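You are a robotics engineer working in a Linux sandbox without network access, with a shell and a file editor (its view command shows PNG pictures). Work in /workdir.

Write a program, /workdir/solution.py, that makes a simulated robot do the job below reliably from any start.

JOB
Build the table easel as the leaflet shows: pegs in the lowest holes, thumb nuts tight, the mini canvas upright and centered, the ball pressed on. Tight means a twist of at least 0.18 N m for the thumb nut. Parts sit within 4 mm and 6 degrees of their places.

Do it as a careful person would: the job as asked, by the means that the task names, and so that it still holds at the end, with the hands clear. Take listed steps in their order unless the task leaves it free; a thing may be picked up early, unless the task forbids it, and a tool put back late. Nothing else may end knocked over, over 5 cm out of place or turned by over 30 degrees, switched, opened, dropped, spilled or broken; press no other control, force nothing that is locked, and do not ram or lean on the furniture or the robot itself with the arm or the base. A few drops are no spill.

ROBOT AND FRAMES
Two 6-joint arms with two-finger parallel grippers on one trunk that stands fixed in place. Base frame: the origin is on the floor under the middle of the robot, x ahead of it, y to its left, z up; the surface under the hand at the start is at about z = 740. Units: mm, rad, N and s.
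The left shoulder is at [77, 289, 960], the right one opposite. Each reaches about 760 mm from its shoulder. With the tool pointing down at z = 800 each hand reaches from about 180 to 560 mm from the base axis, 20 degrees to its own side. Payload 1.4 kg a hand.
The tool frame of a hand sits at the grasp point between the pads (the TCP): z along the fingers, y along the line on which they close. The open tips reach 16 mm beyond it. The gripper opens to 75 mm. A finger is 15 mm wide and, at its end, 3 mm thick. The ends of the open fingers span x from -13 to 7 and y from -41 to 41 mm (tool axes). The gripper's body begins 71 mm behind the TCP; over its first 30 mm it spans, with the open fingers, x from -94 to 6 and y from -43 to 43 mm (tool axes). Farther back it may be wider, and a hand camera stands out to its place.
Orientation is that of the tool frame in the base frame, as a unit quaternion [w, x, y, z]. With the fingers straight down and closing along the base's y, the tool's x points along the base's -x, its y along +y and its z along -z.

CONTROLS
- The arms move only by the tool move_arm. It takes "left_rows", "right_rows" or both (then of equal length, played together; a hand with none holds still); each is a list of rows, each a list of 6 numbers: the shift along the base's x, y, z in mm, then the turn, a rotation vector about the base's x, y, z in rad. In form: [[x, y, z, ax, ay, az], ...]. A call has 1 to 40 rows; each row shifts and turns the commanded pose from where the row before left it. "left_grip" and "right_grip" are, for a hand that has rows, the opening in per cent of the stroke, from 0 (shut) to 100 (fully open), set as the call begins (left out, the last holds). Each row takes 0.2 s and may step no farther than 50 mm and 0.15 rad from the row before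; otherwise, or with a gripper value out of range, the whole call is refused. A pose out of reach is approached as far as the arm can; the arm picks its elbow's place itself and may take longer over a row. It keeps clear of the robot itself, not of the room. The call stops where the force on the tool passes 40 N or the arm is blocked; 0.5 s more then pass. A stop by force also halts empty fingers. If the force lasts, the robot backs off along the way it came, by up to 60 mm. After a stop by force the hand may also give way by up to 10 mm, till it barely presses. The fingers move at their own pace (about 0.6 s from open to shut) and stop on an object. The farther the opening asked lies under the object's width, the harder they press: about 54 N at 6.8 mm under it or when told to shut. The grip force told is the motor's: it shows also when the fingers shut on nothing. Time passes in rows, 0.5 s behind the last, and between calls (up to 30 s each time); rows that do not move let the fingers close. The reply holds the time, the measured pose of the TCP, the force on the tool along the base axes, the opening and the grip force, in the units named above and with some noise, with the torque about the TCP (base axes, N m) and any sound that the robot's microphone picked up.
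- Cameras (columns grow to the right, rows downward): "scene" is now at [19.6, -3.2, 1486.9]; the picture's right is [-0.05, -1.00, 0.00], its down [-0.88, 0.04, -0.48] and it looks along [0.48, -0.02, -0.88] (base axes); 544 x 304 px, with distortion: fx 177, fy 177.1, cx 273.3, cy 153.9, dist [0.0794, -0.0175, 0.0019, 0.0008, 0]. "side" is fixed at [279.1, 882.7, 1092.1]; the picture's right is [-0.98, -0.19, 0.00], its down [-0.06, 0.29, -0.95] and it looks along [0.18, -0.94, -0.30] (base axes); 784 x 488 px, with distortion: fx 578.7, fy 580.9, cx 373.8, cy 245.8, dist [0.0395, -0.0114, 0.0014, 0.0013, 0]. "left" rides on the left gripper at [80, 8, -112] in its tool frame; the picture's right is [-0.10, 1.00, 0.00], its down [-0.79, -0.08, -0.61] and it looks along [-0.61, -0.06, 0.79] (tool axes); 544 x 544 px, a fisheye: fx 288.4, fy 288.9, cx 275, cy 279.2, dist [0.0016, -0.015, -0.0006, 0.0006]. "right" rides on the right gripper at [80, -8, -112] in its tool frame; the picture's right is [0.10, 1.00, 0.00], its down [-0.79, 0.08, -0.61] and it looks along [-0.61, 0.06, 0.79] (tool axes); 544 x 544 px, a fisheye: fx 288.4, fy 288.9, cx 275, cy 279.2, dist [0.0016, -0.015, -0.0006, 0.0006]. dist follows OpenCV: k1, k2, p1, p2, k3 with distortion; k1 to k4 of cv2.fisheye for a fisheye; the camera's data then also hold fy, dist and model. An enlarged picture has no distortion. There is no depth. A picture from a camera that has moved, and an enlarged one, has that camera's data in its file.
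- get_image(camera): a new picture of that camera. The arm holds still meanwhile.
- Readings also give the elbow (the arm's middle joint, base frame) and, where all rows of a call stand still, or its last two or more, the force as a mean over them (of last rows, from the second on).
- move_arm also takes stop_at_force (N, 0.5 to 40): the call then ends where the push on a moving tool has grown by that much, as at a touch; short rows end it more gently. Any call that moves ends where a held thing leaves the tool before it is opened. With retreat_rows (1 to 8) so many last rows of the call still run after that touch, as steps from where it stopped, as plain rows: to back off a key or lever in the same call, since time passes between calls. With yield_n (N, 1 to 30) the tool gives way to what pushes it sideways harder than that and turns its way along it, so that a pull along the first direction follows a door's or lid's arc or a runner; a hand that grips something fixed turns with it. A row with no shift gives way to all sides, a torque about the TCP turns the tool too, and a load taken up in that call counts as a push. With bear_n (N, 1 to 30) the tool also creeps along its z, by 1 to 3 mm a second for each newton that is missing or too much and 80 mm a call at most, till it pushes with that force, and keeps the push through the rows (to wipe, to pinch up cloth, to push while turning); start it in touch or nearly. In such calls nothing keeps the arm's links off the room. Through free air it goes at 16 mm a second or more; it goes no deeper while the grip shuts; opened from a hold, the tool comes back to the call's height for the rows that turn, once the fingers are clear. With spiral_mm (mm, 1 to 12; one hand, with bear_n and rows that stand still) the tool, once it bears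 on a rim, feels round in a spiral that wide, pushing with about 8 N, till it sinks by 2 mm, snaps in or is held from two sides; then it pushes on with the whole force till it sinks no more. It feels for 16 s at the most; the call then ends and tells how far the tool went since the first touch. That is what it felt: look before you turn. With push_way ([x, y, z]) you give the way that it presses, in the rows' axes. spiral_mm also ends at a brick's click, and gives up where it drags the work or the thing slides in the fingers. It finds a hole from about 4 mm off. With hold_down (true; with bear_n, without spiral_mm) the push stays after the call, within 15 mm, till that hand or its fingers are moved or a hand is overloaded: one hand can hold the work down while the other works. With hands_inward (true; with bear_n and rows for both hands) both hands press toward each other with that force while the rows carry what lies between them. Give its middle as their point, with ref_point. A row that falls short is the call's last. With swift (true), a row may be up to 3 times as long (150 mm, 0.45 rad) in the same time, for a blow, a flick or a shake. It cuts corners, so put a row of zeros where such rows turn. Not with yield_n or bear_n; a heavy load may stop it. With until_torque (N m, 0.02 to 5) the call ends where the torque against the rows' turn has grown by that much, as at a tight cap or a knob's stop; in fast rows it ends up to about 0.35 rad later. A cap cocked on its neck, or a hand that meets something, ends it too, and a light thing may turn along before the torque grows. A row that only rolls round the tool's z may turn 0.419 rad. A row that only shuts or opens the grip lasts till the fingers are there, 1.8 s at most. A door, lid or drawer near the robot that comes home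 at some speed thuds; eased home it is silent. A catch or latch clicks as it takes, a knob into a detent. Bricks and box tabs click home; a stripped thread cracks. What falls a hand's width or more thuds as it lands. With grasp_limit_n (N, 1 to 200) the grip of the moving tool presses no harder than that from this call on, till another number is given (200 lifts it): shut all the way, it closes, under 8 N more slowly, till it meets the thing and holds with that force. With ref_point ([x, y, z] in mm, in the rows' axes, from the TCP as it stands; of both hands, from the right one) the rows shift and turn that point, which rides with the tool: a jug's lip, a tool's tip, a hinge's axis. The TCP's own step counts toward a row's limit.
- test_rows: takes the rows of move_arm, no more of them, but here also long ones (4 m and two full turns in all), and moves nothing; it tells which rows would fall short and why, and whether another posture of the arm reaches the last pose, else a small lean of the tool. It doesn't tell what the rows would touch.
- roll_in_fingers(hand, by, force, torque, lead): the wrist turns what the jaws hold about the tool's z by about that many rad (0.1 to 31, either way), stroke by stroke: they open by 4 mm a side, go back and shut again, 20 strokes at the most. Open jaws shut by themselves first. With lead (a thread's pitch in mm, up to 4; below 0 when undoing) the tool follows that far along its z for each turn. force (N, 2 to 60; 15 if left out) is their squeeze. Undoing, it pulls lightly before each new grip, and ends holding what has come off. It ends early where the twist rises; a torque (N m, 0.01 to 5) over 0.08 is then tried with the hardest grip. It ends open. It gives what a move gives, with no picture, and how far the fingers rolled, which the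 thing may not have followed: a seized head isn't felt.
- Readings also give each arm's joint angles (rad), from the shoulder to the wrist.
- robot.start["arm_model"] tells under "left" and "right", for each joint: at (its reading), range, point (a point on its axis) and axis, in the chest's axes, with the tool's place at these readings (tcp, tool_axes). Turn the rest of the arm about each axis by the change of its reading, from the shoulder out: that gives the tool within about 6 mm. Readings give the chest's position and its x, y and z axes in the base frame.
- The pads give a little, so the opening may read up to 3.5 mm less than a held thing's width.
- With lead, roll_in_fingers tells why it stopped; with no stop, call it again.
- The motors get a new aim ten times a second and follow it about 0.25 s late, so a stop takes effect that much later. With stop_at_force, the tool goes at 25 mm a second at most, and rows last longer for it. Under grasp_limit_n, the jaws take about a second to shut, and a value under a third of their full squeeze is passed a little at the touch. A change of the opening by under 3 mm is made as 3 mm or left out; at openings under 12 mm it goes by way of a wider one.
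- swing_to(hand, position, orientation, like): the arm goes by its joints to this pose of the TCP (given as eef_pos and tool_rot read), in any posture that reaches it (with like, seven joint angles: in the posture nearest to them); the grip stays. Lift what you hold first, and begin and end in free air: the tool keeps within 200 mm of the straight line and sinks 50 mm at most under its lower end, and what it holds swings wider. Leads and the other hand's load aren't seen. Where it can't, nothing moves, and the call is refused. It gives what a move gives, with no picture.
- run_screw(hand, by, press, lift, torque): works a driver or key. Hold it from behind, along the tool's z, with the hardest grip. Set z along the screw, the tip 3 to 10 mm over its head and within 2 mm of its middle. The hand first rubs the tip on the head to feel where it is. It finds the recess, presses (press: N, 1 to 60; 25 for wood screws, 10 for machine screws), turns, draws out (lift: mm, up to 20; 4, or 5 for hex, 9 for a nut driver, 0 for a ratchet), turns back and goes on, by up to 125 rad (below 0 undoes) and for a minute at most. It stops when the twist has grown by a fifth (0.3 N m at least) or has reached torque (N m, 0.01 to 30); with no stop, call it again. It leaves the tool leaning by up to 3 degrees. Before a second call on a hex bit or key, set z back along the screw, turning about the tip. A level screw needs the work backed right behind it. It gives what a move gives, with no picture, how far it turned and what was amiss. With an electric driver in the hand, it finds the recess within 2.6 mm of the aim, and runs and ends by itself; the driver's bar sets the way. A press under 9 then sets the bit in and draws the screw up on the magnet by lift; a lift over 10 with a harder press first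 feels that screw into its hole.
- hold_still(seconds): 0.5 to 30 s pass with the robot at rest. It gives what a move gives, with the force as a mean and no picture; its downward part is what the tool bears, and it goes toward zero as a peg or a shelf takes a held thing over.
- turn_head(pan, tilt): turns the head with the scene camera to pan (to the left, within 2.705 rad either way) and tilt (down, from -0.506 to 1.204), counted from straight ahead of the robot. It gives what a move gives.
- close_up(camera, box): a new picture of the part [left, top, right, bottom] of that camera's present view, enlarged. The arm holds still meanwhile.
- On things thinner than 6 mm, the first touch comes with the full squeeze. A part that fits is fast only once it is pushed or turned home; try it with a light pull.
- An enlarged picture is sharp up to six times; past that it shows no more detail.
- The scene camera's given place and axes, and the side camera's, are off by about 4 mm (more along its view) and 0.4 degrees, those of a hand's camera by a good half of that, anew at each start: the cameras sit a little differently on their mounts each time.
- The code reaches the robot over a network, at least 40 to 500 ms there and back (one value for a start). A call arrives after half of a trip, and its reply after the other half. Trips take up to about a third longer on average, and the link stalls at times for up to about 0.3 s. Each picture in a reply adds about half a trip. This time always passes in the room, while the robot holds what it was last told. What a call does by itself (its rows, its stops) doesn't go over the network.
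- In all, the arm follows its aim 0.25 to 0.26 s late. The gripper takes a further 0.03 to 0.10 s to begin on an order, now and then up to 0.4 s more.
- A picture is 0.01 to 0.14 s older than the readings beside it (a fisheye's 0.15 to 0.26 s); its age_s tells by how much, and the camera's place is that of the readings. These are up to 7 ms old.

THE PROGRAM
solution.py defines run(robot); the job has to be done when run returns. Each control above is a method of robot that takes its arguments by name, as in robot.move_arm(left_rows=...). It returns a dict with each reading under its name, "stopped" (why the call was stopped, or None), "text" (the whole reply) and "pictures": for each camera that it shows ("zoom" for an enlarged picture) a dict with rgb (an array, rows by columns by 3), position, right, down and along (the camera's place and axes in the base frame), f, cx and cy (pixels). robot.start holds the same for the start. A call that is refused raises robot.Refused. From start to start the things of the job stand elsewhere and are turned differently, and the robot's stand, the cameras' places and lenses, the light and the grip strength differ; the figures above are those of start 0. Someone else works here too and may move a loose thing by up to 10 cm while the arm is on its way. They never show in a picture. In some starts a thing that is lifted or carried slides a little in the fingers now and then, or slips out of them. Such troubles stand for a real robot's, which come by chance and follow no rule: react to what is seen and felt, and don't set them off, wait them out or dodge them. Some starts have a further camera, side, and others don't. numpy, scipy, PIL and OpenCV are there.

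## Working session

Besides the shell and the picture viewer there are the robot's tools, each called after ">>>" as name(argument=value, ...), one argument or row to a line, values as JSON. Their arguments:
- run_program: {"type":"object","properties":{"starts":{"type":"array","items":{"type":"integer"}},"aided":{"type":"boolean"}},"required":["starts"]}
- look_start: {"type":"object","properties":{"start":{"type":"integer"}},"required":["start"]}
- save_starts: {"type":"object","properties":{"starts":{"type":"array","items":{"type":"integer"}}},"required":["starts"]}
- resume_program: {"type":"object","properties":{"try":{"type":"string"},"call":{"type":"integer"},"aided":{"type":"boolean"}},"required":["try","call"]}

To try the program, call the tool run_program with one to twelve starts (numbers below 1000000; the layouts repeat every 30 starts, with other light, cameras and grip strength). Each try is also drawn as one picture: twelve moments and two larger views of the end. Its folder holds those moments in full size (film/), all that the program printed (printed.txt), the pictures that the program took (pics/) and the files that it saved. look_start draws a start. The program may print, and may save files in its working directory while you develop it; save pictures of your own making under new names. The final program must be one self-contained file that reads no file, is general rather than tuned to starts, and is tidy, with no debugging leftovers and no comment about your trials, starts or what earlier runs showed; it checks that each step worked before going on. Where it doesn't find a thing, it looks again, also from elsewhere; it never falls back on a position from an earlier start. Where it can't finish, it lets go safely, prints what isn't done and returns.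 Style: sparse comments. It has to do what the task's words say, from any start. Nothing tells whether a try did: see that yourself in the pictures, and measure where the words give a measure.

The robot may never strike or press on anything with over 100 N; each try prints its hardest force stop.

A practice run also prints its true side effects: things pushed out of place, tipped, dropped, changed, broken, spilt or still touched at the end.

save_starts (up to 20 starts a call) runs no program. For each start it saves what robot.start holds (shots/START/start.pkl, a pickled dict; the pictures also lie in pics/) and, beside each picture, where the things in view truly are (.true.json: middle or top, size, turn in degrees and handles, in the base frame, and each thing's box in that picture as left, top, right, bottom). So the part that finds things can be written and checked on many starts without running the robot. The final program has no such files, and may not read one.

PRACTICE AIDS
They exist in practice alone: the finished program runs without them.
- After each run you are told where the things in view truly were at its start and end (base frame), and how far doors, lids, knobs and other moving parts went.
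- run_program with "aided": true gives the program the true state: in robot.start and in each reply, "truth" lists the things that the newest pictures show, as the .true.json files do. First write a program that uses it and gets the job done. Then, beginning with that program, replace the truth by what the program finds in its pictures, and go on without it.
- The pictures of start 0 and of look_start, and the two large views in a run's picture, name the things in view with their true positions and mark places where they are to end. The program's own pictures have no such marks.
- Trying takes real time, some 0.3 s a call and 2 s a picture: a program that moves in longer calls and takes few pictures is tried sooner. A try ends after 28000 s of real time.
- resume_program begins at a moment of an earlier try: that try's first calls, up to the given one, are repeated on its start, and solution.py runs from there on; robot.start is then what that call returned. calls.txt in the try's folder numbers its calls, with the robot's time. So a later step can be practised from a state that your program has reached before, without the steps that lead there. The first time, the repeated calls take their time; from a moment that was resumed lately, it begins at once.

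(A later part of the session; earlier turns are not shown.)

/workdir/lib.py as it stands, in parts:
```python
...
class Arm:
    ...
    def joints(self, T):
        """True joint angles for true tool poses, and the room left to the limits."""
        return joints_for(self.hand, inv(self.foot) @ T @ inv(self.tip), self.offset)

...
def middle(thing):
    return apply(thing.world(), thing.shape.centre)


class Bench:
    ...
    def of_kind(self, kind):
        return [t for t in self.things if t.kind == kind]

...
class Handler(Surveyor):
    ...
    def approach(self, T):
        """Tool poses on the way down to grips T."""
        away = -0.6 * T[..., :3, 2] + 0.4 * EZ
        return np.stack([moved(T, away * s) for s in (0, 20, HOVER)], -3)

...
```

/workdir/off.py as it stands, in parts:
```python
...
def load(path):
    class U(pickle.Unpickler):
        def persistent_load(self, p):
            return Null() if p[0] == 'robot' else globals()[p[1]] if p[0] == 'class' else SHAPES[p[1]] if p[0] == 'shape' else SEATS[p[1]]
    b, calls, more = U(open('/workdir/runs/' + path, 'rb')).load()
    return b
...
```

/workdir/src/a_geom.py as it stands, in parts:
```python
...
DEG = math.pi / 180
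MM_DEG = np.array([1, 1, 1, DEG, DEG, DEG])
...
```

```bash
cd /workdir; cat src/j_bench.py; cat dev_head.py; cat off.py
```

```text
# ---------------------------------------------------------------- the workbench as the robot knows it

class Trouble(Exception):
    pass


def lying_play(T, across, angle):
    """Play of a thing that can only slide and spin on the table."""
    return np.kron(np.eye(2), T[:3, :3].T)[:, [0, 1, 5]] * (across, across, angle * DEG)


def new_thing(kind, T, across=3.0, angle=2.0):
    thing = Node(T, shape=SHAPES[kind]).put(T, play=lying_play(T, across, angle))
    thing.kind, thing.doubted, thing.fallen, thing.taken_from = kind, False, False, T
    return thing


def middle(thing):
    return apply(thing.world(), thing.shape.centre)


class Bench:
    def __init__(self, robot):
        self.robot, self.things, self.fixtures, self.reserved, self.failed_grips = robot, [], [], [], []
        self.edge = self.ends = self.head = self.tiles = self.overview_views = self.holder_home = None
        self.arms = [Arm(robot, hand) for hand in SIDE]
        self.rng, self.dropped, self.aligned = np.random.default_rng(1), set(), False

    def of_kind(self, kind):
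        return [t for t in self.things if t.kind == kind]

    def base(self):
        return self.of_kind("base")[0]

    def other(self, arm):
        return self.arms[1 - self.arms.index(arm)]

    def space(self, arm, gap=None):
        load = None if arm.held is None else (arm.held.kind, arm.held.local())
        return Space(arm, self.other(arm), self.things + self.fixtures, arm.gap if gap is None else gap, load)

    def go(self, arm, q, gap=None, margins=(25, 12, 5)):
        space = self.space(arm, None if gap is None else max(gap, arm.gap))
        for margin in margins:
            corners = space.route(q, margin)
            if corners:
                arm.follow(corners, gap)
                if arm.stopped:
                    raise Trouble(f"the {arm.hand} arm was stopped: {arm.stopped}")
                return
        raise Trouble(f"no free way for the {arm.hand} arm")

    def park(self, arm):
        if np.abs(arm.q - PARKED - arm.offset).max() > 0.1:
            self.go(arm, PARKED + arm.offset)

    def hands(self):
        return [part for arm in self.arms for part in (arm.fingers, arm.body)]

    def fit(self, views, targets, reach, rounds=3):
        return Fit(views, targets, self.things + self.hands(), reach, rounds)

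    def in_sight(self, view, things):
        seen = apply(inv(view.node.world()), [middle(t) for t in things])
        return [t for t, p in zip(things, seen) if p[2] > 0.62 * norm(p) and norm(p) < 550]

    def aim_camera(self, arm):
        """Finds how the camera sits on its mount from where the fingers show."""
        view = arm.full_view
        for _ in range(3):
            fit = Fit([view], [arm.fingers], reach=11, rounds=4)
            if fit.quality(arm.fingers) > 0.7:
                fit.keep(arm.lens)
                break
            arm.lens.x[:] = 0
            arm.follow([PARKED + self.rng.uniform(-0.4, 0.4) * np.eye(6)[5]])
            view = arm.snap()
            arm.tool.loosen()
        arm.lens.loosen()

    def viewpoints(self, arm, point, count, near, far, rise=1.0):
        """Random joint angles from which the hand's camera sees the point."""
        rng = self.rng
        away = np.c_[rng.normal(size=(count, 2)), np.full(count, rise)]
        away /= norm(away, axis=1, keepdims=True)
        angles = np.c_[np.arctan2(-away[:, 1], -away[:, 0]), np.arccos(-away[:, 2]), rng.uniform(0, 7, count)]
        aside = np.c_[-rng.uniform(0.25, 0.6, count), rng.uniform(-0.4, 0.4, count)]
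        C = np.tile(np.eye(4), (count, 1, 1))
        C[:, :3, :3] = (Rotation.from_euler("ZYZ", angles) * Rotation.from_euler("XY", aside)).as_matrix()
        C[:, :3, 3] = point + away * rng.uniform(near, far, (count, 1))
        q, room = arm.joints(C @ inv(arm.lens.T))
        return q[room > 0.15]

    def calibrate(self, arm):
        """Learns the arm's errors by looking at the larger parts from the most telling postures."""
        marks = [t for t in self.things if t.kind in ("base", "ledge", "rail", "mast", "upright")]
        good = bad = 0
        for _ in range(20):
            handy = min(marks, key=lambda t: self.rng.uniform(0, 250) - SIDE[arm.hand] * middle(t)[1])
            mark = self.base() if good < 5 else handy
            q = self.viewpoints(arm, middle(mark), 500, 220, 380)[:60]
            q = q[self.space(arm).gaps(q) >= FAR] if len(q) else q
            if not len(q):
                continue
            J = arm.slopes(q) / (np.sqrt(np.diag(SCATTER)))[:, None]
            gain = np.linalg.slogdet(np.eye(6) + J @ arm.cov @ np.swapaxes(J, 1, 2))[1]
            self.go(arm, q[np.argmax(gain - 0.6 * np.abs(q - arm.q).max(1))], margins=(FAR - 1, 30))
            view = arm.snap()
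            doubt = 4 * math.sqrt(np.trace(arm.tool.play[:3] @ arm.tool.play[:3].T)) + 3
            self.fit([view], [mark], min(45, 1.5 * doubt), 2)
            seen = self.in_sight(view, self.things)
            fit = self.fit([view], seen, 7)
            log("calibrate", arm.hand, mark.kind, round(doubt, 1), [(t.kind, round(float(fit.quality(t)), 2)) for t in seen],
                arm.tool.play @ arm.tool.x / MM_DEG)
            if fit.quality(mark) > 0.6:
                for t in seen:
                    if t.x.size and fit.quality(t) > 0.6:
                        fit.keep(t)
                arm.learn(fit)
                good += 1
            else:
                bad += 1
            for t in seen:
                t.x[:] = 0
            if good == 8 or bad == 3:
                break
        if good < 3 + bad:
            raise Trouble(f"the {arm.hand} hand's camera doesn't find the parts where the head saw them")
        self.park(arm)

import pickle, time, traceback
LOG = open("log.txt", "w")
np.set_printoptions(precision=2, suppress=True, linewidth=200)
def log(*a):
    print(*a, file=LOG, flush=True)
NAMES={'easel base':'base','easel upright':'upright','ledge peg':'peg','canvas ledge':'ledge','cross rail':'rail','thumb nut':'nut','easel mast':'mast','mini canvas':'canvas','canvas clamp':'clamp','mast ball':'ball','canvas holder':'holder','peg holder':'block'}
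def truth_pose(t):
    T=pose(t['centre'],rot(EZ*t['yaw']*DEG)@rot(EX*t['tilt']*DEG))
    if t['name']=='mini canvas': return T@turn(EX,-math.pi/2)@shift(0,0,-75)
    if t['name']=='ledge peg': T=T@turn(EX,math.pi)
    return T@shift(0,0,-t['size'][2]/2)
def aided(robot, cls=None):
    b = (cls or Planner)(Spy(robot))
    b.things = [new_thing(NAMES[t['name']], truth_pose(t), 1, 1) for t in robot.start['truth'] if t['name'] in NAMES]
    b.of_kind('base')[0].loosen()
    x = b.of_kind('block')[0].T[0, 3] + 340
    b.edge = x - 340 - 95
    b.fixtures = [Node(np.eye(4), shape=Shape(WHITE).solid([(x + a, y, z) for y in (-400, 300) for a, z in ((0, 740), (150, 1010), (250, 740))]).done())]
    for a in b.arms: b.aim_camera(a)
    for a in b.arms: a.follow([PARKED])
    return b

class Spy:
    def __init__(self, robot, calls=0):
        self.__dict__.update(r=robot, calls=calls, start=robot.start, Refused=robot.Refused, last=None, known={})
    def __getattr__(self, name):
        f = getattr(self.r, name)
        def call(**kw):
            self.calls += 1
            r = f(**kw); self.last = r
            if name in ('get_image', 'close_up'):
                for k in {t['name'] for t in r.get('truth', [])}: self.known[k] = [t for t in r['truth'] if t['name'] == k]
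            extra = [l for l in r['text'].split('\n') if not l.startswith(('time', 'left_', 'right_', 'chest', 'head', 'left j', 'right j', 'picture', 'truth', 'stops so far')) and l.strip()]
            if extra and name not in ('get_image', 'close_up'): log('   #', self.calls, name, *extra)
            return r
        return call
class _P(pickle.Pickler):
    def persistent_id(self, o):
        if isinstance(o, Spy): return ('robot',)
        if isinstance(o, type) and globals().get(o.__name__) is o and o.__module__ == __name__: return ('class', o.__name__)
        if isinstance(o, Shape):
            for k, s in SHAPES.items():
                if s is o: return ('shape', k)
        if isinstance(o, Seat): return ('seat', SEATS.index(o))
def save(tag, b, **more):
    with open(f'state_{tag}.pkl', 'wb') as f: _P(f).dump((b, b.robot.calls, more))
    log('SAVED', tag, 'call', b.robot.calls)
def load(robot, path):
    spy = Spy(robot)
    class U(pickle.Unpickler):
        def persistent_load(self, p):
            return spy if p[0] == 'robot' else globals()[p[1]] if p[0] == 'class' else SHAPES[p[1]] if p[0] == 'shape' else SEATS[p[1]]
    b, spy.calls, more = U(open('/workdir/runs/' + path, 'rb')).load()
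    b.__dict__.setdefault("aligned", True)
    return b, more
def truth(b, *kinds):
    return [(NAMES[t['name']], t['centre'], t['yaw'], t['tilt']) for t in b.robot.get_image(camera='scene')['truth'] if NAMES.get(t['name']) in kinds]
SHOWN = [0]
def show(fit, views):
    ims = []
    for view in views:
        im = view.rgb.copy()
        for t in fit.traces:
            if t.view is not view: continue
            for p, h in zip(t.uv + t.offsets()[:, None] * t.across, t.hit):
                cv2.circle(im, tuple(int(round(c * 16)) for c in p), 12, (0, 255, 0) if h > .3 else (255, 0, 255), -1, cv2.LINE_AA, 4)
        ims.append(cv2.resize(im, (544, 544)) if im.shape[:2] != (544, 544) else im)
    SHOWN[0] += 1
    cv2.imwrite(f'w{SHOWN[0]:03d}.jpg', np.hstack(ims)[..., ::-1]); log('     shown', SHOWN[0])
def judge(b, n, fresh=False):
    if fresh and 'truth' in b.robot.start: b.robot.get_image(camera='scene')
    T = b.robot.known
    if 'easel base' not in T: return ''
    seat = SEATS[n]; t = T['easel base'][0]
    beam = truth_pose(t) @ BEAM
    want = apply(seat.poses[0], SHAPES[seat.kind].centre)
    c = [apply(inv(beam), t['centre']) - want for name, ts in T.items() if NAMES.get(name) == seat.kind for t in ts]
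    return f"{seat.kind}{np.round(min(c, key=norm), 0).astype(int).tolist()}".replace(' ', '') if c else seat.kind + '?'
exec(open('/workdir/fake.py').read())
from PIL import Image
class Null:
    calls=0
    class Refused(Exception): pass
def save(*a,**k): pass
def load(path):
    class U(pickle.Unpickler):
        def persistent_load(self, p):
            return Null() if p[0] == 'robot' else globals()[p[1]] if p[0] == 'class' else SHAPES[p[1]] if p[0] == 'shape' else SEATS[p[1]]
    b, calls, more = U(open('/workdir/runs/' + path, 'rb')).load()
    return b
def pic_of(d,call):
    calls=[l.split() for l in open(f'/workdir/runs/{d}/calls.txt')]
    pc=[int(c[0]) for c in calls if c[3] in('close_up','get_image')]
    pics=sorted([p for p in glob.glob(f'/workdir/runs/{d}/pics/*.png') if not p.split('/')[-1].startswith('000_')],key=lambda p:int(p.split('/')[-1].split('_')[0]))
    p=dict(zip(pc[len(pc)-len(pics):],pics))[call]
    j=json.load(open(p[:-4]+'.json')); j['rgb']=np.array(Image.open(p).convert('RGB'))
    return View(j)
def write(*ims): cv2.imwrite('/workdir/tmp/a.png',np.hstack(ims)[...,::-1])
```

```bash
cd /workdir; sed -n 1,103p src/a_geom.py | grep -n -A8 "def gap_between"; sed -n 322,356p runs/063_start118/calls.txt | cut -c1-200; ls runs/063_start118 | head -60; cat > tmp/t.py <<'E'
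exec(open('/workdir/off.py').read())
for s in ('t327','t340','t352','t355','t358','t361'):
    b=load(f'063_start118/state_{s}.pkl'); a=b.arms[1]
    print(s,'q_read',a.q_read,'q',a.q,'T',a.T[:3,3],'read',a.read[:3,3],'aim',a.aim[:3,3],a.aim_votes,'force',a.force)
    print('   off',a.offset/DEG,'bias',a.bias/MM_DEG, [middle(t) for t in b.of_kind('peg')])
    for g in b.failed_grips[-1:]: print('   grip',g[:3,3],g[:3,2],a.joints(b.approach(g)))
E
python tmp/t.py
```

```text
69:def gap_between(A, B):
70-    """Shift and turn (base axes) that take pose A to pose B."""
71-    turned = B[..., :3, :3] @ np.swapaxes(A[..., :3, :3], -1, -2)
72-    return np.concatenate([B[..., :3, 3] - A[..., :3, 3], rotvec(turned)], -1)
73-
74-
75-def stepped(T, d):
76-    return pose(T[:3, 3] + d[:3], rot(d[3:]) @ T[:3, :3])
77-
322 718.6 s close_up
323 720.6 s move_arm
324 720.8 s close_up
325 722.9 s move_arm
326 724.6 s move_arm
327 726.3 s move_arm
328 728.0 s move_arm
329 729.7 s move_arm
330 731.8 s move_arm
331 738.3 s move_arm
332 738.5 s close_up
333 738.8 s close_up
334 739.0 s close_up
335 739.3 s close_up
336 748.8 s move_arm
337 749.0 s close_up
338 751.0 s move_arm
339 751.1 s close_up
340 754.4 s move_arm
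341 755.8 s move_arm
342 757.8 s move_arm
343 763.9 s move_arm
344 764.1 s close_up
345 764.5 s close_up
346 764.7 s close_up
347 765.0 s close_up
348 774.5 s move_arm
349 774.7 s close_up
350 776.7 s move_arm
351 776.9 s close_up
352 780.3 s move_arm
353 781.6 s move_arm
354 783.5 s move_arm
355 790.3 s move_arm
356 791.6 s move_arm
calls.txt
film
film.png
log.txt
pics
printed.txt
solution.py
state_-2.pkl
state_-3.pkl
state_0.pkl
state_0h131.pkl
state_1.pkl
state_1h186.pkl
state_1h245.pkl
state_2.pkl
state_2h297.pkl
state_3.pkl
state_p.pkl
state_t109.pkl
state_t194.pkl
state_t327.pkl
state_t340.pkl
state_t352.pkl
state_t355.pkl
state_t358.pkl
state_t361.pkl
state_t364.pkl
state_t368.pkl
state_t372.pkl
state_t376.pkl
state_t380.pkl
state_t384.pkl
w001.jpg
w002.jpg
w003.jpg
w004.jpg
w005.jpg
w006.jpg
w007.jpg
w008.jpg
w009.jpg
w010.jpg
w011.jpg
w012.jpg
w013.jpg
w014.jpg
w015.jpg
w016.jpg
w017.jpg
w018.jpg
w019.jpg
t327 q_read [0.43 1.34 0.75 0.08 1.71 0.11] q [0.43 1.36 0.75 0.18 1.66 0.09] T [695.83 -38.94 757.72] read [696.5 -28.5 779.3] aim [695.85 -27.95 778.45] 68 force [-5.5  -2.33  1.42]
   off [-0.07  0.69 -0.15  5.07 -2.88 -1.1 ] bias [-0.07 -0.03  0.39 -0.01 -0.07  0.01] [array([693.41, -33.25, 747.04]), array([431.68,   8.46, 803.51])]
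   grip [694.64 -37.67 756.88] [ 0.73  0.24 -0.64] (array([[0.43, 1.36, 0.76, 0.17, 1.66, 0.09],
       [0.43, 1.26, 0.89, 0.14, 1.66, 0.09],
       [0.44, 1.15, 1.03, 0.12, 1.66, 0.09]]), array([0.17, 0.27, 0.39]))
t340 q_read [0.42 1.64 0.26 0.36 1.7  0.11] q [0.42 1.66 0.26 0.45 1.65 0.09] T [697.56 -45.83 713.74] read [699.9 -34.8 734.6] aim [699.9 -34.8 734.6] 0 force [-14.1  -0.2  26.9]
   off [-0.08  0.7  -0.19  5.06 -2.89 -1.13] bias [-0.24 -0.77 -0.39 -0.02 -0.09  0.01] [array([432.02,   8.36, 803.51]), array([711.33, -34.54, 747.04])]
   grip [709.91 -37.62 756.88] [ 0.73  0.24 -0.64] (array([[0.42, 1.5 , 0.46, 0.32, 1.65, 0.08],
       [0.42, 1.36, 0.68, 0.25, 1.65, 0.08],
       [0.42, 1.22, 0.87, 0.2 , 1.65, 0.09]]), array([0.03, 0.12, 0.25]))
t352 q_read [0.4  1.64 0.3  0.31 1.6  0.04] q [0.4  1.66 0.29 0.41 1.55 0.02] T [698.42 -46.07 705.22] read [701.2 -34.9 725.6] aim [701.2 -34.9 725.6] 0 force [-29.3  -10.82  29.11]
   off [-0.09  0.77 -0.23  5.05 -2.89 -1.14] bias [-0.4  -0.97  0.06 -0.   -0.14  0.  ] [array([432.02,   8.36, 803.51]), array([710.57, -36.48, 747.04])]
   grip [709.96 -37.56 756.88] [ 0.73  0.23 -0.64] (array([[0.42, 1.51, 0.45, 0.33, 1.65, 0.09],
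       [0.42, 1.37, 0.67, 0.25, 1.65, 0.09],
       [0.43, 1.23, 0.86, 0.2 , 1.65, 0.09]]), array([0.03, 0.12, 0.25]))
t355 q_read [-0.5   1.    0.02  1.54  1.6   0.02] q [-0.5   1.02  0.02  1.63  1.55  0.  ] T [ 509.24 -543.8  1043.43] read [ 508.7 -551.4 1057.6] aim [ 508.7 -551.4 1057.6] 0 force [ 2.58 -1.39  1.18]
   off [-0.09  0.77 -0.23  5.05 -2.89 -1.14] bias [-0.4  -0.97  0.06 -0.   -0.14  0.  ] [array([432.02,   8.36, 803.51]), array([710.57, -36.48, 747.04])]
   grip [709.96 -37.56 756.88] [ 0.73  0.23 -0.64] (array([[0.42, 1.51, 0.45, 0.33, 1.65, 0.09],
       [0.42, 1.37, 0.67, 0.25, 1.65, 0.09],
       [0.43, 1.23, 0.86, 0.2 , 1.65, 0.09]]), array([0.03, 0.12, 0.25]))
t358 q_read [-0.71  0.89  0.02  1.56  1.58 -0.  ] q [-0.71  0.91  0.01  1.66  1.53 -0.02] T [ 438.25 -617.27 1091.65] read [ 434.5 -625.9 1109. ] aim [ 434.5 -625.9 1109. ] 0 force [-2.1  0.9 -0.9]
   off [-0.09  0.77 -0.23  5.05 -2.89 -1.14] bias [-0.4  -0.97  0.06 -0.   -0.14  0.  ] [array([432.02,   8.36, 803.51]), array([710.57, -36.48, 747.04])]
   grip [709.96 -37.56 756.88] [ 0.73  0.23 -0.64] (array([[0.42, 1.51, 0.45, 0.33, 1.65, 0.09],
       [0.42, 1.37, 0.67, 0.25, 1.65, 0.09],
       [0.43, 1.23, 0.86, 0.2 , 1.65, 0.09]]), array([0.03, 0.12, 0.25]))
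t361 q_read [-0.71  0.89  0.02  1.56  1.58 -0.  ] q [-0.71  0.91  0.02  1.66  1.53 -0.02] T [ 438.22 -617.23 1091.15] read [ 434.6 -625.9 1108.8] aim [ 434.6 -625.9 1108.8] 0 force [-1.   1.6 -1.4]
   off [-0.09  0.77 -0.23  5.05 -2.89 -1.14] bias [-0.4  -0.97  0.06 -0.   -0.14  0.  ] [array([432.02,   8.36, 803.51]), array([710.57, -36.48, 747.04])]
   grip [709.96 -37.56 756.88] [ 0.73  0.23 -0.64] (array([[0.42, 1.51, 0.45, 0.33, 1.65, 0.09],
       [0.42, 1.37, 0.67, 0.25, 1.65, 0.09],
       [0.43, 1.23, 0.86, 0.2 , 1.65, 0.09]]), array([0.03, 0.12, 0.25]))
```

```bash
cd /workdir; sed -n 1,384p src/l_mate.py
```

```text
# ---------------------------------------------------------------- putting parts together

RIVALS = (0, 3, 6, 9, 12)
SMALL = ("peg", "nut", "clamp", "ball")


class Fitter(Handler):
    def __init__(self, robot):
        super().__init__(robot)
        self.seated, self.fastened, self.steady = {}, set(), set()
        self.eye = self.site = self.at_seat = None

    def beam(self):
        return self.base().world() @ BEAM

    def guide(self, seat):
        """The beam's frame as the parts that carry this seat hand it on."""
        def via(kind, side=0):
            host = next(s for s in self.seated if s.kind == kind and s.side == side)
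            return self.seated[host].world() @ inv(host.poses[0])

        beam = self.beam()
        if seat.kind == "peg":
            return via("upright", seat.side)
        if seat.kind == "nut":
            T = via("upright", seat.side)
            to_hole = apply(inv(T) @ via("rail"), seat.lead) - seat.lead
            return T @ shift(*to_hole - np.clip(to_hole, -0.6, 0.6) * (1, 1, 0))
        if seat.kind in ("ledge", "rail"):
            z = seat.lead[2] + seat.mouths[0]
            a, b = (apply(via("upright", i), (x, 0, z)) for i, x in enumerate((-SOCKET_X, SOCKET_X)))
            up, splay = unit((a + b) / 2 - beam[:3, 3]), norm(b - a) / 2 - SOCKET_X
            return frame((a + b) / 2 - z * up, up, np.cross(up, b - a)) @ shift(np.sign(seat.lead[0]) * splay)
        if seat.kind == "mast":
            return frame(beam[:3, 3], apply(via("rail"), (0, 0, 135)) - beam[:3, 3], beam[:3, 1])
        if seat.kind == "canvas":
            return beam @ shift(*(apply(inv(beam) @ via("ledge"), seat.lead) - seat.lead) * (0.5, 1, 1))
        return beam if seat.kind == "upright" else via("mast")

    def way_out(self, seat):
        return self.guide(seat)[:3, :3] @ seat.out

    def tool_at(self, arm, seat, P, height, aside=np.zeros(3)):
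        return self.guide(seat) @ moved(P, seat.out * height + aside) @ inv(arm.held.local())

    def offset(self, thing, seat, P):
        """How far the part's leading point is from its seat, and the part's turn, in the beam's axes."""
        now = inv(self.guide(seat)) @ thing.world() @ inv(P)
        return np.r_[apply(now, seat.lead) - seat.lead, rotvec(now[:3, :3])]

    def height(self, seat):
        return self.offset(self.seated[seat], seat, seat.poses[0])[:3] @ seat.out

    def settle(self, seat, height=None, reach=0):
        """Hangs a seated part on the base with the play of its joint; a given height is only a guess."""
        thing, base, P = self.seated[seat], self.base(), seat.poses[0]
        play, seen = np.array(seat.play, float), inv(base.world()) @ thing.world()
        if height is not None:
            play[2] = 3
        if seat.kind == "canvas":
            P, play[0] = moved(P, self.offset(thing, seat, P)[0] * EX), max(play[0], reach / 3)
        thing.put(inv(base.world()) @ self.guide(seat) @ moved(P, seat.out * (height or 0)), base)
        thing.loosen(play, apply(inv(P), seat.lead)).start_at(seen)
        thing.x[2] *= height is None

    def find_vantage(self, eye, space, spot, line_of_sight, groups, screens, limbs, span):
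        """Brings a hand's camera to where it sees each group of parts around a spot, across a line of sight."""
        q = self.viewpoints(eye, spot, 4000, 190, 330, 0.5)
        if not len(q):
            return False
        C = eye.links(q)[2] @ eye.lens.T
        rays = spot - C[:, :3, 3]
        far = norm(rays, axis=1)
        merit = norm(np.cross(rays, line_of_sight), axis=1) / far - far / 600 - 0.05 * np.abs(q - eye.q).max(1)
        order = np.argsort(-merit)[:400]
        order = order[space.gaps(q[order]) > 28][:60]
        marks = [np.vstack([apply(T, CLOUDS[kind]) for kind, T in group]) for group in groups]
        marks = [m[np.argsort(np.maximum(norm(m - spot, axis=1), 2 * span * self.rng.uniform(size=len(m))))[:50]]
                 for m in marks]
        for i in order:
            own_fingers = Node(C[i] @ inv(eye.lens.T), shape=eye.fingers.shape)
            shares = [seen_share(C[i], m, screens + [own_fingers], limbs) for m in marks]
            merit[i] += 4 * min(0.4, *shares) + sum(shares) / 2
        for i in sorted(order, key=lambda i: -merit[i])[:4]:
            corners = self.space(eye).route(q[i], 22, 150)
            if corners:
                eye.follow(corners)
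                log("eye", len(q), len(order), round(merit[i], 2), round(far[i]), rays[i] / far[i], line_of_sight)
                return True
        return False

    def easel(self):
        return [self.base(), *self.seated.values()]

    def post_eye(self, arm, seat, P, height):
        """Lets the other hand's camera watch the joint from aside."""
        eye, thing = self.other(arm), arm.held
        spot = apply(self.guide(seat), seat.lead + seat.out * height)
        tools = np.array([self.tool_at(arm, seat, P, h) for h in np.linspace(0, seat.travel + 20, 4)])
        at_work = self.tool_at(arm, seat, P, height + 4)
        stand_ins = [Node(T @ thing.local(), shape=thing.shape) for T in (*tools, at_work)]
        others = [t for t in self.things if t is not thing]
        space = Space(eye, arm, others + stand_ins + self.fixtures, eye.gap, other_q=arm.joints(tools)[0])
        groups = [[(thing.kind, stand_ins[-1].T)], [(t.kind, t.world()) for t in self.easel()]]
        screens = others + stand_ins[-1:] + [Node(at_work, shape=s) for s in (arm.fingers.shape, HAND_BODY)]
        limbs = limb_balls(arm, *arm.links(arm.joints(at_work[None])[0])[:2])[0]
        line_of_sight = unit(spot - (at_work @ arm.lens.T)[:3, 3])
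        found = self.find_vantage(eye, space, spot, line_of_sight, groups, screens, limbs, seat.span)
        self.eye = eye if found else None

    def dismiss_eye(self):
        if self.eye:
            self.park(self.eye)
        self.eye = None

    def watch(self, arm, seat, thing, height, reach, rivals=(), support=0.45):
        """Measures the part against the easel with the hands' cameras; rivals are other heights that it may be at."""
        def refit(guess):
            self.settle(seat, guess)
            return self.fit(views, targets, 3, 2)

        spot, arms = apply(self.guide(seat), seat.lead + seat.out * height), [a for a in (arm, self.eye) if a]
        wanted = np.r_[spot + max(62, seat.span + 5) * OCTAHEDRON, middle(thing) + max(20, seat.span) * OCTAHEDRON]
        details = [spot + x * self.beam()[:3, 0] + 45 * OCTAHEDRON for x in seat.details]
        views, base = [a.snap(points) for a in arms for points in (wanted, *details)], self.base()
        before = [(t, t.local()) for t in (thing, *self.easel())]
        base.put(base.local(), play=lying_play(base.local(), reach / 3, reach / 6))
        for s, t in self.seated.items():
            if s in self.steady:
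                t.loosen()
            else:
                self.settle(s, *((self.height(s), reach) if t is thing else ()))
        if thing is arm.held:
            self.hold(arm, thing.local(), reach / 6, reach / 2 if seat.kind == "canvas" and self.eye else 0)
        targets = list(dict.fromkeys([thing, *self.easel()]))
        fit = self.fit(views, targets, reach)
        if rivals:
            guesses = [self.height(seat)] + [h for h in rivals if abs(h - self.height(seat)) > 2]
            likeness = [refit(h).likeness(thing) + 0.04 * (h == guesses[0]) for h in guesses]
            log("   rivals", np.array(guesses), np.array(likeness))
            fit = refit(guesses[np.argmax(likeness)])
        good = fit.quality(thing) > 0.4 and max(fit.quality(t) for t in targets if t is not thing) > 0.5
        good = good and fit.support(thing) > support
        log("   watch", seat.kind, round(fit.support(thing), 2), [(t.kind, round(float(fit.quality(t)), 2)) for t in targets], [a.tool.play @ a.tool.x / MM_DEG for a in arms])
        show(fit, views)
        if good:
            for t in targets:
                if t.x.size:
                    fit.keep(t)
            for a in arms:
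                a.learn(fit, False)
            return fit.quality(thing)
        for node in fit.nodes:
            node.x[:] = 0
        for t, T in before:
            t.put(T, t.parent)
        return 0.0

    def sight(self, arm, seat, P, height, reach=5.0, aside=0):
        """How far the held part is beside its way in, and how far out from its seat."""
        if not holds(arm):
            raise Trouble(f"the {seat.kind} has slipped")
        watch = partial(self.watch, arm, seat, arm.held, height)
        if not (watch(reach) or watch(3 * reach, support=0)):
            raise Trouble(f"the {seat.kind} can't be made out at the easel")
        d = self.offset(arm.held, seat, P)
        log(" sight", d / MM_DEG, "at", height, arm.force)
        out = d[:3] @ seat.out
        swing = SOCKET_X * abs(d[5]) if seat.kind == "ledge" else 0
        return norm(d[:3] - out * seat.out - aside) + swing, out

    def stir(self, arm, seat, P, height, aside, radius):
        """Circles the hand while it presses the part toward that height."""
        u, v = np.eye(3)[seat.out == 0]
        spiral = [math.sin(a / 4) * (math.cos(a) * u + math.sin(a) * v) for a in np.linspace(0, 4 * math.pi, 23)]
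        arm.trace([self.tool_at(arm, seat, P, height, aside + radius * p) for p in spiral], trust=0)

    def stages(self, arm, seat, P):
        """The leading points that go in one after the other; the rail comes tilted and meets one stud at a time."""
        def tilted(x, angle):
            end = copy.copy(seat)
            end.lead, end.side, end.details = seat.lead + x * EX, int(x > 0), (0,)
            return end, shift(*end.lead) @ turn(EY, angle) @ shift(*-end.lead) @ P

        if seat.kind != "rail":
            return [(seat, P)]
        ways = [[tilted(x, k * 5 * DEG) for x in (k * SOCKET_X, -k * SOCKET_X)] for k in (-1, 1)]
        return max(ways, key=lambda way: arm.joints(self.tool_at(arm, *way[0], seat.travel))[1])

    def size_up(self, arm, seat, P):
        """Holds the rail aside, so that the camera above it sees the studs; they stay so till they are touched."""
        runs = np.array([[self.tool_at(arm, seat, P, seat.travel + 17, y * s * EY) for s in (0, 0.5, 1)]
                         for y in (-55, 55)])
        q, room = arm.joints(runs)
        clear = np.minimum(200 * room, self.space(arm).gaps(q.reshape(-1, 6)).reshape(room.shape))[:, 1:].min(1)
        log("SIZE UP", clear)
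        if clear.max() > 6:
            arm.slide(runs[clear.argmax(), 2])
            self.sight(arm, seat, P, seat.mouths[0])
            self.steady = set(self.seated)
            arm.slide(runs[0, 0])

    def enter(self, arm, seat, P, mouth, aside):
        """Lines the leading point up just before a mouth, moves on, and tells whether it went in."""
        arm.slide(self.tool_at(arm, seat, P, mouth + 4.5, aside), 5, 1, trust=0.6, stop_at_force=22)
        for height in (3, 2.2, 1.5):
            beside = self.sight(arm, seat, P, mouth, 5, aside)[0]
            if beside < seat.capture * (1.2 - height / 5):
                break
            if beside > seat.capture + 2.5 and height < 3:
                return False
            arm.slide(self.tool_at(arm, seat, P, mouth + height, aside), 5, 1, trust=0.6)
        self.steady.discard(SEATS[seat.side])
        arm.slide(self.tool_at(arm, seat, P, mouth - 4, aside), 3, 1, trust=0.5, pushing=self.way_out(seat))
        if self.sight(arm, seat, P, mouth, 7)[1] < mouth - 2:
            return True
        log("STIR")
        self.stir(arm, seat, P, mouth - 5, aside, seat.capture + 1.5)
        return self.sight(arm, seat, P, mouth, 7)[1] < mouth - 2

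    def thread(self, arm, seat, P, mouth):
        """Gets the held part's leading end into a mouth; the run-up takes the slack out of the joints."""
        stages = self.stages(arm, seat, P)
        for attempt in range(5):
            aside = rot(seat.out * 2.1 * attempt) @ EX * 0.9 * seat.capture * (attempt > 1)
            if seat.kind == "canvas":
                aside = (0, 2, -2, 4, -4)[attempt] * EY
            if seat.kind == "rail":
                self.size_up(arm, seat, P)
            for height in (12, 8):
                arm.slide(self.tool_at(arm, *stages[0], mouth + height, aside), 5, 1, trust=0.6, stop_at_force=22)
                if arm.stopped and self.sight(arm, *stages[0], mouth, 7)[1] > mouth + height + 10:
                    raise Trouble(f"the {seat.kind} sticks on its way")
            entered = all(self.enter(arm, *stage, mouth, aside) for stage in stages)
            self.steady.clear()
            if entered:
                return
            log("MISS")
            if self.offset(arm.held, seat, P)[:3] @ seat.out > mouth + 12:
                break
            arm.slide(self.tool_at(arm, *stages[0], mouth + 17), 5, 0, trust=0)
        raise Trouble(f"the {seat.kind} doesn't go in")

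    def send_home(self, arm, seat, P):
        """Pushes the part in by short steps that keep the hand on its line, and stirs it where it jams."""
        way, d = self.way_out(seat), self.offset(arm.held, seat, P)[:3]
        out = d @ seat.out
        aside = (d - out * seat.out) * (seat.play[0] < 0.5)
        for height in np.linspace(out, -2.5 if seat.kind == "peg" else -1.5, int(np.clip(out / 5, 0, 5)) + 2)[1:]:
            arm.slide(self.tool_at(arm, seat, P, height, aside), 4, 1, trust=0.6, pushing=way, stop_at_force=22)
            if arm.stopped:
                break
        for beyond in (3, 5, 7):
            if self.sight(arm, seat, P, seat.tell, 7)[1] > HIGHEST[seat.kind] - 0.4:
                log("JAM")
                self.stir(arm, seat, P, -beyond, aside, beyond / 2 + 0.5)
            elif seat.kind == "canvas" and abs(self.offset(arm.held, seat, P)[0]) > 0.9:
                arm.slide(self.tool_at(arm, seat, P, 0), 3, trust=0.6, pushing=way)
            else:
                return

    def find_seated(self, arm, seat, rivals=()):
        thing = self.seated[seat]
        watch = partial(self.watch, arm, seat, thing, seat.tell, rivals=rivals)
        if not (watch(6) or watch(16, support=0)):
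            thing.doubted = True
            raise Trouble(f"the {thing.kind} isn't to be seen in its place")
        log(" seated", self.offset(thing, seat, seat.poses[0]) / MM_DEG)

    def inspect(self, seat):
        """Looks at a seated part from aside, with whichever hand gets a good view."""
        thing, spot = self.seated[seat], apply(self.guide(seat), seat.lead + seat.tell * seat.out)
        groups = [[(thing.kind, thing.world())], [(t.kind, t.world()) for t in self.easel() if t is not thing]]
        measure = self.beam()[:3, 0] if seat.kind == "canvas" else self.way_out(seat)
        for arm in sorted(self.arms, key=lambda a: norm(a.T[:3, 3] - spot)):
            self.park(self.other(arm))
            if self.find_vantage(arm, self.space(arm), spot, measure, groups, self.things, np.zeros((0, 3)), seat.span):
                watch = partial(self.watch, arm, seat, thing, seat.tell, rivals=RIVALS)
                if max(watch(12) or seat.kind == "canvas" and watch(36), watch(5)) > 0.6:
                    log(" inspected", seat.kind, self.offset(thing, seat, seat.poses[0]) / MM_DEG)
                    return True
        return False

    def release(self, arm, seat, P):
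        thing = arm.held
        self.let_go(arm, self.base(), -2 * self.way_out(seat) * (seat.kind == "peg"))
        thing.put(thing.local() @ inv(P) @ seat.poses[0], self.base())
        self.seated[seat] = thing

    def grip_table(self, seat, thing, rough):
        """The part's grips, and for each arm what they cost at the seat, with the pose to seat it in."""
        coming, shut, width, dislike = grips_for(thing, rough)
        first, which = distinct(np.c_[shut.reshape(-1, 16), width])
        for arm in self.arms:
            cost, goals = self.seat_costs(arm, seat, thing, shut[first], width[first], self.beam())
            yield arm, coming, shut, width, cost[which] + dislike, goals[which]

    def racked(self, thing):
        return thing.kind == "canvas" and norm(thing.world()[:3, 3] - self.of_kind("holder")[0].world()[:3, 3]) < 30

    def direct_plan(self, seat, thing):
        plans = []
        for arm, coming, shut, width, cost, goals in self.grip_table(seat, thing, self.racked(thing)):
            cost = self.pick_costs(arm, thing, coming, opening(coming, shut, width), cost)
            i = cost.argmin()
            plans.append(Plan(cost[i], arm, coming[i], shut[i], width[i], goals[i]))
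        return min(plans, key=lambda p: p.cost)

    def staged_plan(self, seat, thing, rest=None, short=np.eye(4)):
        """Moves the part to a spot from which it can be seated, as it lies or to just short of another rest."""
        spots, crowding = self.spots(thing, rest)
        onward = np.full(len(spots), NEVER)
        lying = thing if rest is None else new_thing(thing.kind, rest)
        for arm, coming, _, width, cost, _ in self.grip_table(seat, lying, False):
            g = np.argsort(cost)[:30]
            total = cost[g] + self.reach_cost(arm, self.approach(spots[:, None] @ coming[g]))
            s = np.argsort(total.min(1))[:120]
            best = g[total[s].argmin(1)]
            bodies = [t for t in self.things if t is not thing] + self.fixtures
            room = self.room_cost(arm, self.approach(spots[s] @ coming[best]), np.minimum(75, width[best] + 15), bodies)
            onward[s] = np.minimum(onward[s], total[s].min(1) + room)
        good = np.argsort(onward + crowding)[:60]
        return self.transfer_plan(thing, spots[good] @ short, (onward + crowding)[good])

    def tumble_plans(self, seat, thing):
        """Plans that lay a fallen part on another side; the hand can't turn quite so far, so it tips the last bit."""
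        T = thing.world()
        for axis in np.unique([y for _, y, _, _ in GRIPS[thing.kind] if abs(T[2, :3] @ y) < 0.14], axis=0):
            for k in (-1, 1):
                rest, landing = (on_table(thing.kind, T @ turn(axis, k * a * DEG)) for a in (90, 77.5))
                if apply(rest, thing.shape.centre)[2] < TABLE + 32:
                    yield self.staged_plan(seat, thing, rest, inv(rest) @ landing)

    def loose(self, kind):
        return [t for t in self.of_kind(kind) if t.parent is None]

    def fetch(self, seat):
        """Takes a part for the seat in a grip that can seat it, laying it elsewhere first if need be."""
        for moves in range(4):
            loose = self.loose(seat.kind)
            if not loose:
                raise Trouble(f"the {seat.kind} can't be found")
            for thing in loose:
                if thing.fallen and thing.kind in SMALL:
                    self.examine(thing)
            plan, thing = min(((self.direct_plan(seat, t), t) for t in loose), key=lambda p: p[0].cost)
            log("DIRECT", seat.kind, plan.arm.hand, round(plan.cost, 2), plan.shut[:3].round(2).tolist())
            if plan.cost > 4 + 3 * moves and not self.racked(thing):
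                staged = [(p, t) for t in loose for p in [self.staged_plan(seat, t)] if p]
                tumbling = not staged and plan.cost >= NEVER and seat.kind in SMALL
                if tumbling:
                    staged = [(p, t) for t in loose if upset(t) for p in self.tumble_plans(seat, t) if p]
                first, part = min(staged, key=lambda p: p[0].cost, default=(None, None))
                log("STAGED", tumbling, first and (first.arm.hand, round(first.cost, 2), first.goal[:3, 3]))
                if first and first.cost + 2 + 3 * moves < plan.cost:
                    self.pick(part, first)
                    self.put_down(first.arm, first.goal)
                    if tumbling:
                        self.mistrust(part)
                    continue
            if plan.cost < NEVER:
                self.pick(thing, plan)
                return plan.arm
            if self.racked(thing):
                break
            if not self.bring_near():
                self.clear_away(thing)
        raise Trouble(f"no grip gets the {seat.kind} to its place")


def upset(thing):
    return abs(thing.world()[2, 2] - resting(thing.kind)[0][2, 2]) > 0.2


def seen_share(C, points, bodies, limbs):
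    """The share of the points that a camera at C has in plain view."""
    own = apply(inv(C), points)
    depth = norm(own, axis=1)
    rays, balls = own / depth[:, None], apply(inv(C), limbs)
    along = np.clip(rays @ balls.T, 0, depth[:, None])
    hidden = (norm(rays[:, None] * along[..., None] - balls, axis=-1) < LIMB_RADII[:len(limbs)]).any(1)
    return ((first_hit(bodies, C, rays)[0] > depth - 2) & ~hidden & (rays[:, 2] > 0.65)).mean()
```

```bash
cd /workdir; cat src/i_grips.py; sed -n 128,170p runs/063_start158/log.txt | cut -c1-220; cat t_far.py
```

```text
# ---------------------------------------------------------------- where parts are held and where they go

PAD = 8.0
ALL_ROUND = [rot(EZ * a) @ EY for a in np.arange(12) * math.pi / 12]

# Pad point, closing direction, width and dislike, all in the part's own axes.
GRIPS = {
    "base": [(apply(BEAM, (x, 0, -9)), BEAM[:3, 1], 34, abs(x) / 30) for x in (-35, 0, 35)]
    + [((k * 94, 15, 13), EX, 22, 4) for k in (-1, 1)] + [((0, 68.5, 12), EY, 22, 4)],
    "upright": [((0, 0, z), y, 16, (z - 72) / 60) for z in (72, 95, 125) for y in (EX, EY)],
    "peg": [((0, 0, z), y, 14, 0) for z in (3, 6.5) for y in ALL_ROUND[::2]] + [((0, 0, 19), EZ, 38, 3)],
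    "ledge": [((x, 0, 12), EY, 56, (x / 36) ** 2) for x in (-90, -44, 0, 44, 90)]
    + [((x, 15, 10), EZ, 20, 2) for x in (-40, 0, 40)],
    "rail": [((x, 0, 8), y, w, abs(x) / 30) for x in (-55, -25, 0, 25, 55) for y, w in ((EY, 29), (EZ, 16))],
    "nut": [((0, 0, z), y, 26, (11 - z) / 2) for z in (7, 11) for y in ALL_ROUND] + [((0, 0, 7), EZ, 14, 2)],
    "mast": [((0, 0, z), y, w, abs(z - 128) / 60) for z in (128, 185, 210) for y, w in ((EX, 22), (EY, 12))],
    "canvas": [((x, 0, 133), EY, 18, abs(x) / 35) for x in (-80, -55, -33, 0, 33, 55, 80)],
    "clamp": [((0, y, 19), EX, 50, (y / 24) ** 2) for y in (-23, -12, 0, 12, 23)]
    + [((x, 0, 19), EY, 58, 1 + abs(x) / 18) for x in (-18, 0, 18)] + [((0, -12, 17), EZ, 20, 2)],
    "ball": [((0, 0, 11), y, 26, 0) for y in ALL_ROUND],
}


def clears_table(T):
    behind_tips = HAND_POINTS[:, 2] < -12
    return table_gaps(HAND_POINTS[behind_tips], HAND_RADII[behind_tips], T) > 3


def grips_for(thing, rough):
    """Tool poses in the part's axes as the fingers come in and once they are shut, with widths and dislikes."""
    T = thing.world()
    down, found = -T[2, :3], []
    skews, pitches = [(0, 0)], np.arange(-8, 9) * 7.5
    if rough:
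        pitches = np.r_[pitches, np.outer((-1, 1), (41, 47.5, 50, 52, 55)).ravel()]
        skews += [(k * a, 0) for k in (-1, 1) for a in (12, 24, 32, 40, 47)[:5 if thing.kind == "canvas" else 2]]
        skews += [(0, k * 22) for k in (-1, 1) if thing.kind != "canvas"]
    for point, y, width, dislike in GRIPS[thing.kind]:
        if abs(down @ y) > 0.3:
            continue
        z = unit(down - (down @ y) * np.asarray(y))
        for pitch in pitches * DEG:
            for k in (-1, 1):
                shut = frame(point, rot(np.asarray(y) * pitch) @ z, k * np.asarray(y))
                for lean, twist in skews:
                    skew = pose(R=rot(np.cross(y, z) * lean * DEG) @ rot(z * twist * DEG))
                    coming = shift(*point) @ skew @ inv(shift(*point)) @ shut
                    found.append((coming, shut, width, dislike + abs(pitch) + (abs(lean) + abs(twist)) / 5))
    if not found:
        raise Trouble(f"the {thing.kind} lies so that it can't be taken")
    coming, shut, width, dislike = (np.array(v) for v in zip(*found))
    tips = [(x, y, PAD) for x in (-6, 6) for y in (-1, 1)] * np.c_[np.ones(len(width)), width / 2 + 6,
                                                                   np.ones(len(width))][:, None]
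    lowest = apply(T @ coming, tips)[..., 2].min(1) - TABLE
    back = np.maximum(0, 2 - lowest) / np.maximum(-(T @ coming)[:, 2, 2], 0.1)
    for G in (coming, shut):
        G[:, :3, 3] -= G[:, :3, 2] * (PAD + back[:, None])
    ok = (back < 9) & clears_table(T @ coming)
    return coming[ok], shut[ok], width[ok], (dislike + back / 4)[ok]


# How far beside its mouth a part still goes in, and how far it may stand out once it is home.
CAPTURE = dict(upright=1.7, peg=1.3, ledge=2, rail=1.1, nut=1, mast=2.5, canvas=1.6, clamp=2, ball=1.2)
HIGHEST = dict(upright=1.6, peg=1.9, ledge=2, rail=1.6, nut=2.5, mast=2, canvas=2.2, clamp=2.5, ball=2.5)


class Seat:
    """A part's place on the easel: its equivalent poses in the beam's axes, and the straight way in.

    mouths are the distances from the seat at which its leading point (beam axes, when seated) enters something;
    play is how loosely it sits, about that point; tell is how far from there a camera best sees whether it is home.
    """

    def __init__(self, kind, T, turns, lead, mouths, play, travel=None, out=EZ, side=0):
        self.kind, self.lead, self.mouths, self.play = kind, np.array(lead, float), mouths, play
        self.travel, self.out, self.side, self.capture = travel or mouths[0], out, side, CAPTURE[kind]
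        self.span, self.tell = 110 if kind in ("ledge", "rail", "canvas") else 0, 230 if kind == "mast" else 10
        self.details = (-SOCKET_X, SOCKET_X) if kind == "rail" else ()
        self.poses = np.array([T @ turn(EZ, 2 * math.pi * i / turns) for i in range(turns)])
        stops = np.linspace(0, self.travel + 8, max(4, int(self.travel / 22) + 1))
        self.ways = np.stack([moved(self.poses, out * s) for s in stops], 1)

    def runs(self, shut, width):
        """The different runs of the tool (beam axes) for these grips, a grip of each, and the run by grip and pose."""
        grip, way = np.indices((len(shut), len(self.poses))).reshape(2, -1)
        first, which = distinct(np.c_[(self.poses[way] @ shut[grip]).reshape(-1, 16), width[grip]])
        return self.ways[way[first]] @ shut[grip[first], None], grip[first], which.reshape(len(shut), -1)


def easel_seats():
    hole, shoulder, stud, dowel = (z - SOCKET_DEPTH for z in (42, 148.4, 176, 256))
    ledge, rail_top, foot = hole + 7, shoulder + 16, -SOCKET_DEPTH
    sides = list(enumerate((-SOCKET_X, SOCKET_X)))
    return ([Seat("upright", shift(x, 0, foot), 2, (x, 0, foot), [SOCKET_DEPTH], (0.15, 0.15, 0.4, 0.7, 0.7, 1), side=i)
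             for i, x in sides]
            + [Seat("peg", shift(x, -21.2, hole) @ turn(EX, -math.pi / 2), 36, (x, 16.8, hole), [24.8],
                    (0.3, 0.3, 1.5, 1.5, 1.5, 0), out=-EY, side=i) for i, x in sides]
            + [Seat("ledge", shift(0, -LEDGE_HOLES, ledge), 1, (0, 0, ledge), [shoulder - ledge],
                    (0.7, 0.7, 0.7, 2.5, 0.4, 0.5), stud - ledge),
               Seat("rail", shift(0, 0, shoulder), 2, (0, 0, shoulder), [stud - shoulder],
                    (1.2, 1.5, 0.4, 1, 0.3, 0.7))]
            + [Seat("nut", shift(x, 0, rail_top), 24, (x, 0, rail_top), [stud - rail_top],
                    (1, 1.5, 1.5, 1, 1, 0), side=i) for i, x in sides]
            + [Seat("mast", shift(0, 0, foot), 2, (0, 0, foot), [z - foot for z in (rail_top, ledge + 20, 0)],
                    (0.2, 0.2, 0.5, 0.6, 0.5, 0.8)),
               Seat("canvas", shift(0, -25.7, ledge + 12), 1, (0, -25.7, ledge + 12), [8], (2, 1.5, 0.6, 2, 0.3, 0.7)),
               Seat("clamp", shift(0, -CLAMP_HOLE, ledge + 155), 1, (0, 0, ledge + 162), [dowel - 8.5 - ledge - 162, 7],
                    (1.5, 2, 1.5, 2, 1, 2), dowel - ledge - 155),
               Seat("ball", shift(0, 0, dowel - 8.5), 24, (0, 0, dowel - 8.5), [8.5], (1.5, 2, 1.5, 0, 0, 0))])


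SEATS = easel_seats()
   try peg 0 0.93 [191.41  35.22] 15 1.36
   try peg 1 0.79 [189.64  43.59] 45 0.95
   merit peg 1.8835442673587328
found peg [186.99  53.13 747.04]
SAVED p call 56
CLOCK -2 parts 126 17
SITE [350.5   0.  740. ] 165.0 25.06244374722644
look ledge 0.98 [1.49 0.68 1.47] [-1.02 -0.89  0.    0.    0.    0.04] [ 0.09 -0.04  0.25  0.01 -0.09 -0.  ]
look ledge 0.95 [1.46] [ 0.88  0.76  0.    0.    0.   -0.24] [-0.31  0.27  0.1   0.   -0.02 -0.01]
at grip [ 1.08  0.28  0.33  0.08 -0.21 -0.04] None [-0.18  0.24  1.25]
shut 55.8 56 [ 1.51 -1.44  2.25]
hold ledge 0.92 [ 0.7   0.09 -0.26 -0.83 -0.16  0.13] 55.8
hold ledge 0.95 [  3.65   0.   -12.06  -0.87   2.56  -0.13] 55.4
put None [-1.81 -2.03  2.02] [ 0.05  0.5  -0.17 -0.15  0.14  0.02]
HEMMED peg
look peg 0.92 [1.4  0.71 1.38] [-1.59  0.    0.96  0.    0.95 -0.  ] [-0.07  0.25  0.35 -0.01 -0.    0.  ]
look peg 0.92 [1.4] [-0.26  0.    0.01 -0.   -0.01  0.  ] [-0.02  0.12  0.01 -0.   -0.01  0.01]
at grip [ 1.7  -0.1   3.31  0.22 -0.13 -0.49] None [2.46 0.46 9.54]
shut 0.0 14 [2.18 0.22 7.08]
   # 81 move_arm heard: thud, thud, thud
TROUBLE the fingers missed the peg 
SAVED t81 call 81
stand 0.9407903455101296
confirm base 0.99 0.99
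confirm mast 0.97 0.91
confirm ledge 0.98 0.99
confirm upright 0.94 0.91
confirm upright 0.86 0.91
confirm rail 0.87 0.96
confirm block 0.96 0.96
confirm clamp 0.96 0.98
confirm peg 0.93 0.98
confirm nut 0.94 0.95
confirm nut 0.93 0.92
confirm ball 0.93 0.98
HEMMED peg
look peg 0.15 [0.22 0.23] [ 2.84  0.    2.47 -0.   -8.69  0.  ] [-0.12  0.11 -0.04 -0.01 -0.01  0.  ]
     shown 1
TROUBLE the peg isn't where it was 
SAVED t90 call 90
stand 0.9414990627319582
confirm base 0.99 0.99
confirm mast 0.97 0.91
exec(open('/workdir/off.py').read())
import os
if not os.path.exists('armx.pkl'):
    X={}
    for p in sorted(glob.glob('runs/*/state_0.pkl')):
        try: b=load(p[5:]); X[p.split('start')[1].split('/')[0]]=[a.x for a in b.arms]
        except Exception as e: print(p,e)
    pickle.dump(list(X.values()),open('armx.pkl','wb'))
X=pickle.load(open('armx.pkl','rb')); print(len(X))
def with_x(b,xs):
    for a,x in zip(b.arms,xs): a.x=x; a.foot,a.tip,a.offset,a.sag=a._unpack(x); a._locate()
if __name__=='__main__':
  for s in map(int,sys.argv[1:]):
    b=fake(s,Planner,0)
    for t in b.things:
        if t.kind not in GRIPS: continue
        d=min(norm(middle(t)[:2]-(60,k*300)) for k in (-1,1))
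        if d<600 and middle(t)[0]>235: continue
        c=[]
        for xs in X[:24]:
            with_x(b,xs); c.append(b.taking_cost(t))
        c=np.sort(c)
        if c[-1]>6: print(s,t.kind,middle(t)[:2].round(),round(d),'never',(c>=NEVER).sum(),'of',len(c),c[[0,len(c)//2,-3,-1]].round(1),flush=True)
```

```bash
cd /workdir; sed -n 70,92p runs/063_start158/calls.txt; cat calls.py; python calls.py 063_start158 3 420 76 78 84 85 86 90
```

```text
70 222.5 s move_arm
71 224.2 s move_arm
72 225.8 s move_arm
73 227.8 s move_arm
74 239.9 s move_arm
75 245.0 s move_arm
76 245.3 s close_up
77 247.4 s move_arm
78 247.7 s close_up
79 249.8 s move_arm
80 251.8 s move_arm
81 253.8 s move_arm
82 256.8 s move_arm
83 258.7 s move_arm
84 264.7 s move_arm
85 264.9 s close_up
86 265.3 s close_up
87 265.7 s close_up
88 266.1 s close_up
89 277.0 s move_arm
90 277.3 s close_up
91 279.3 s move_arm
92 281.5 s move_arm
import pickle, glob, json, sys
exec(open('/workdir/off.py').read())
d=sys.argv[1]; cols=int(sys.argv[2]); size=int(sys.argv[3])
ims=[cv2.resize(pic_of(d,int(c)).rgb,(size,size),interpolation=cv2.INTER_AREA) for c in sys.argv[4:]]
while len(ims)%cols: ims.append(ims[0]*0)
write(np.vstack([np.hstack(ims[i:i+cols]) for i in range(0,len(ims),cols)]))Traceback (most recent call last):
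  File "/workdir/calls.py", line 4, in <module>
    ims=[cv2.resize(pic_of(d,int(c)).rgb,(size,size),interpolation=cv2.INTER_AREA) for c in sys.argv[4:]]
                    ~~~~~~^^^^^^^^^^
  File "<string>", line 17, in pic_of
KeyError: 84
```

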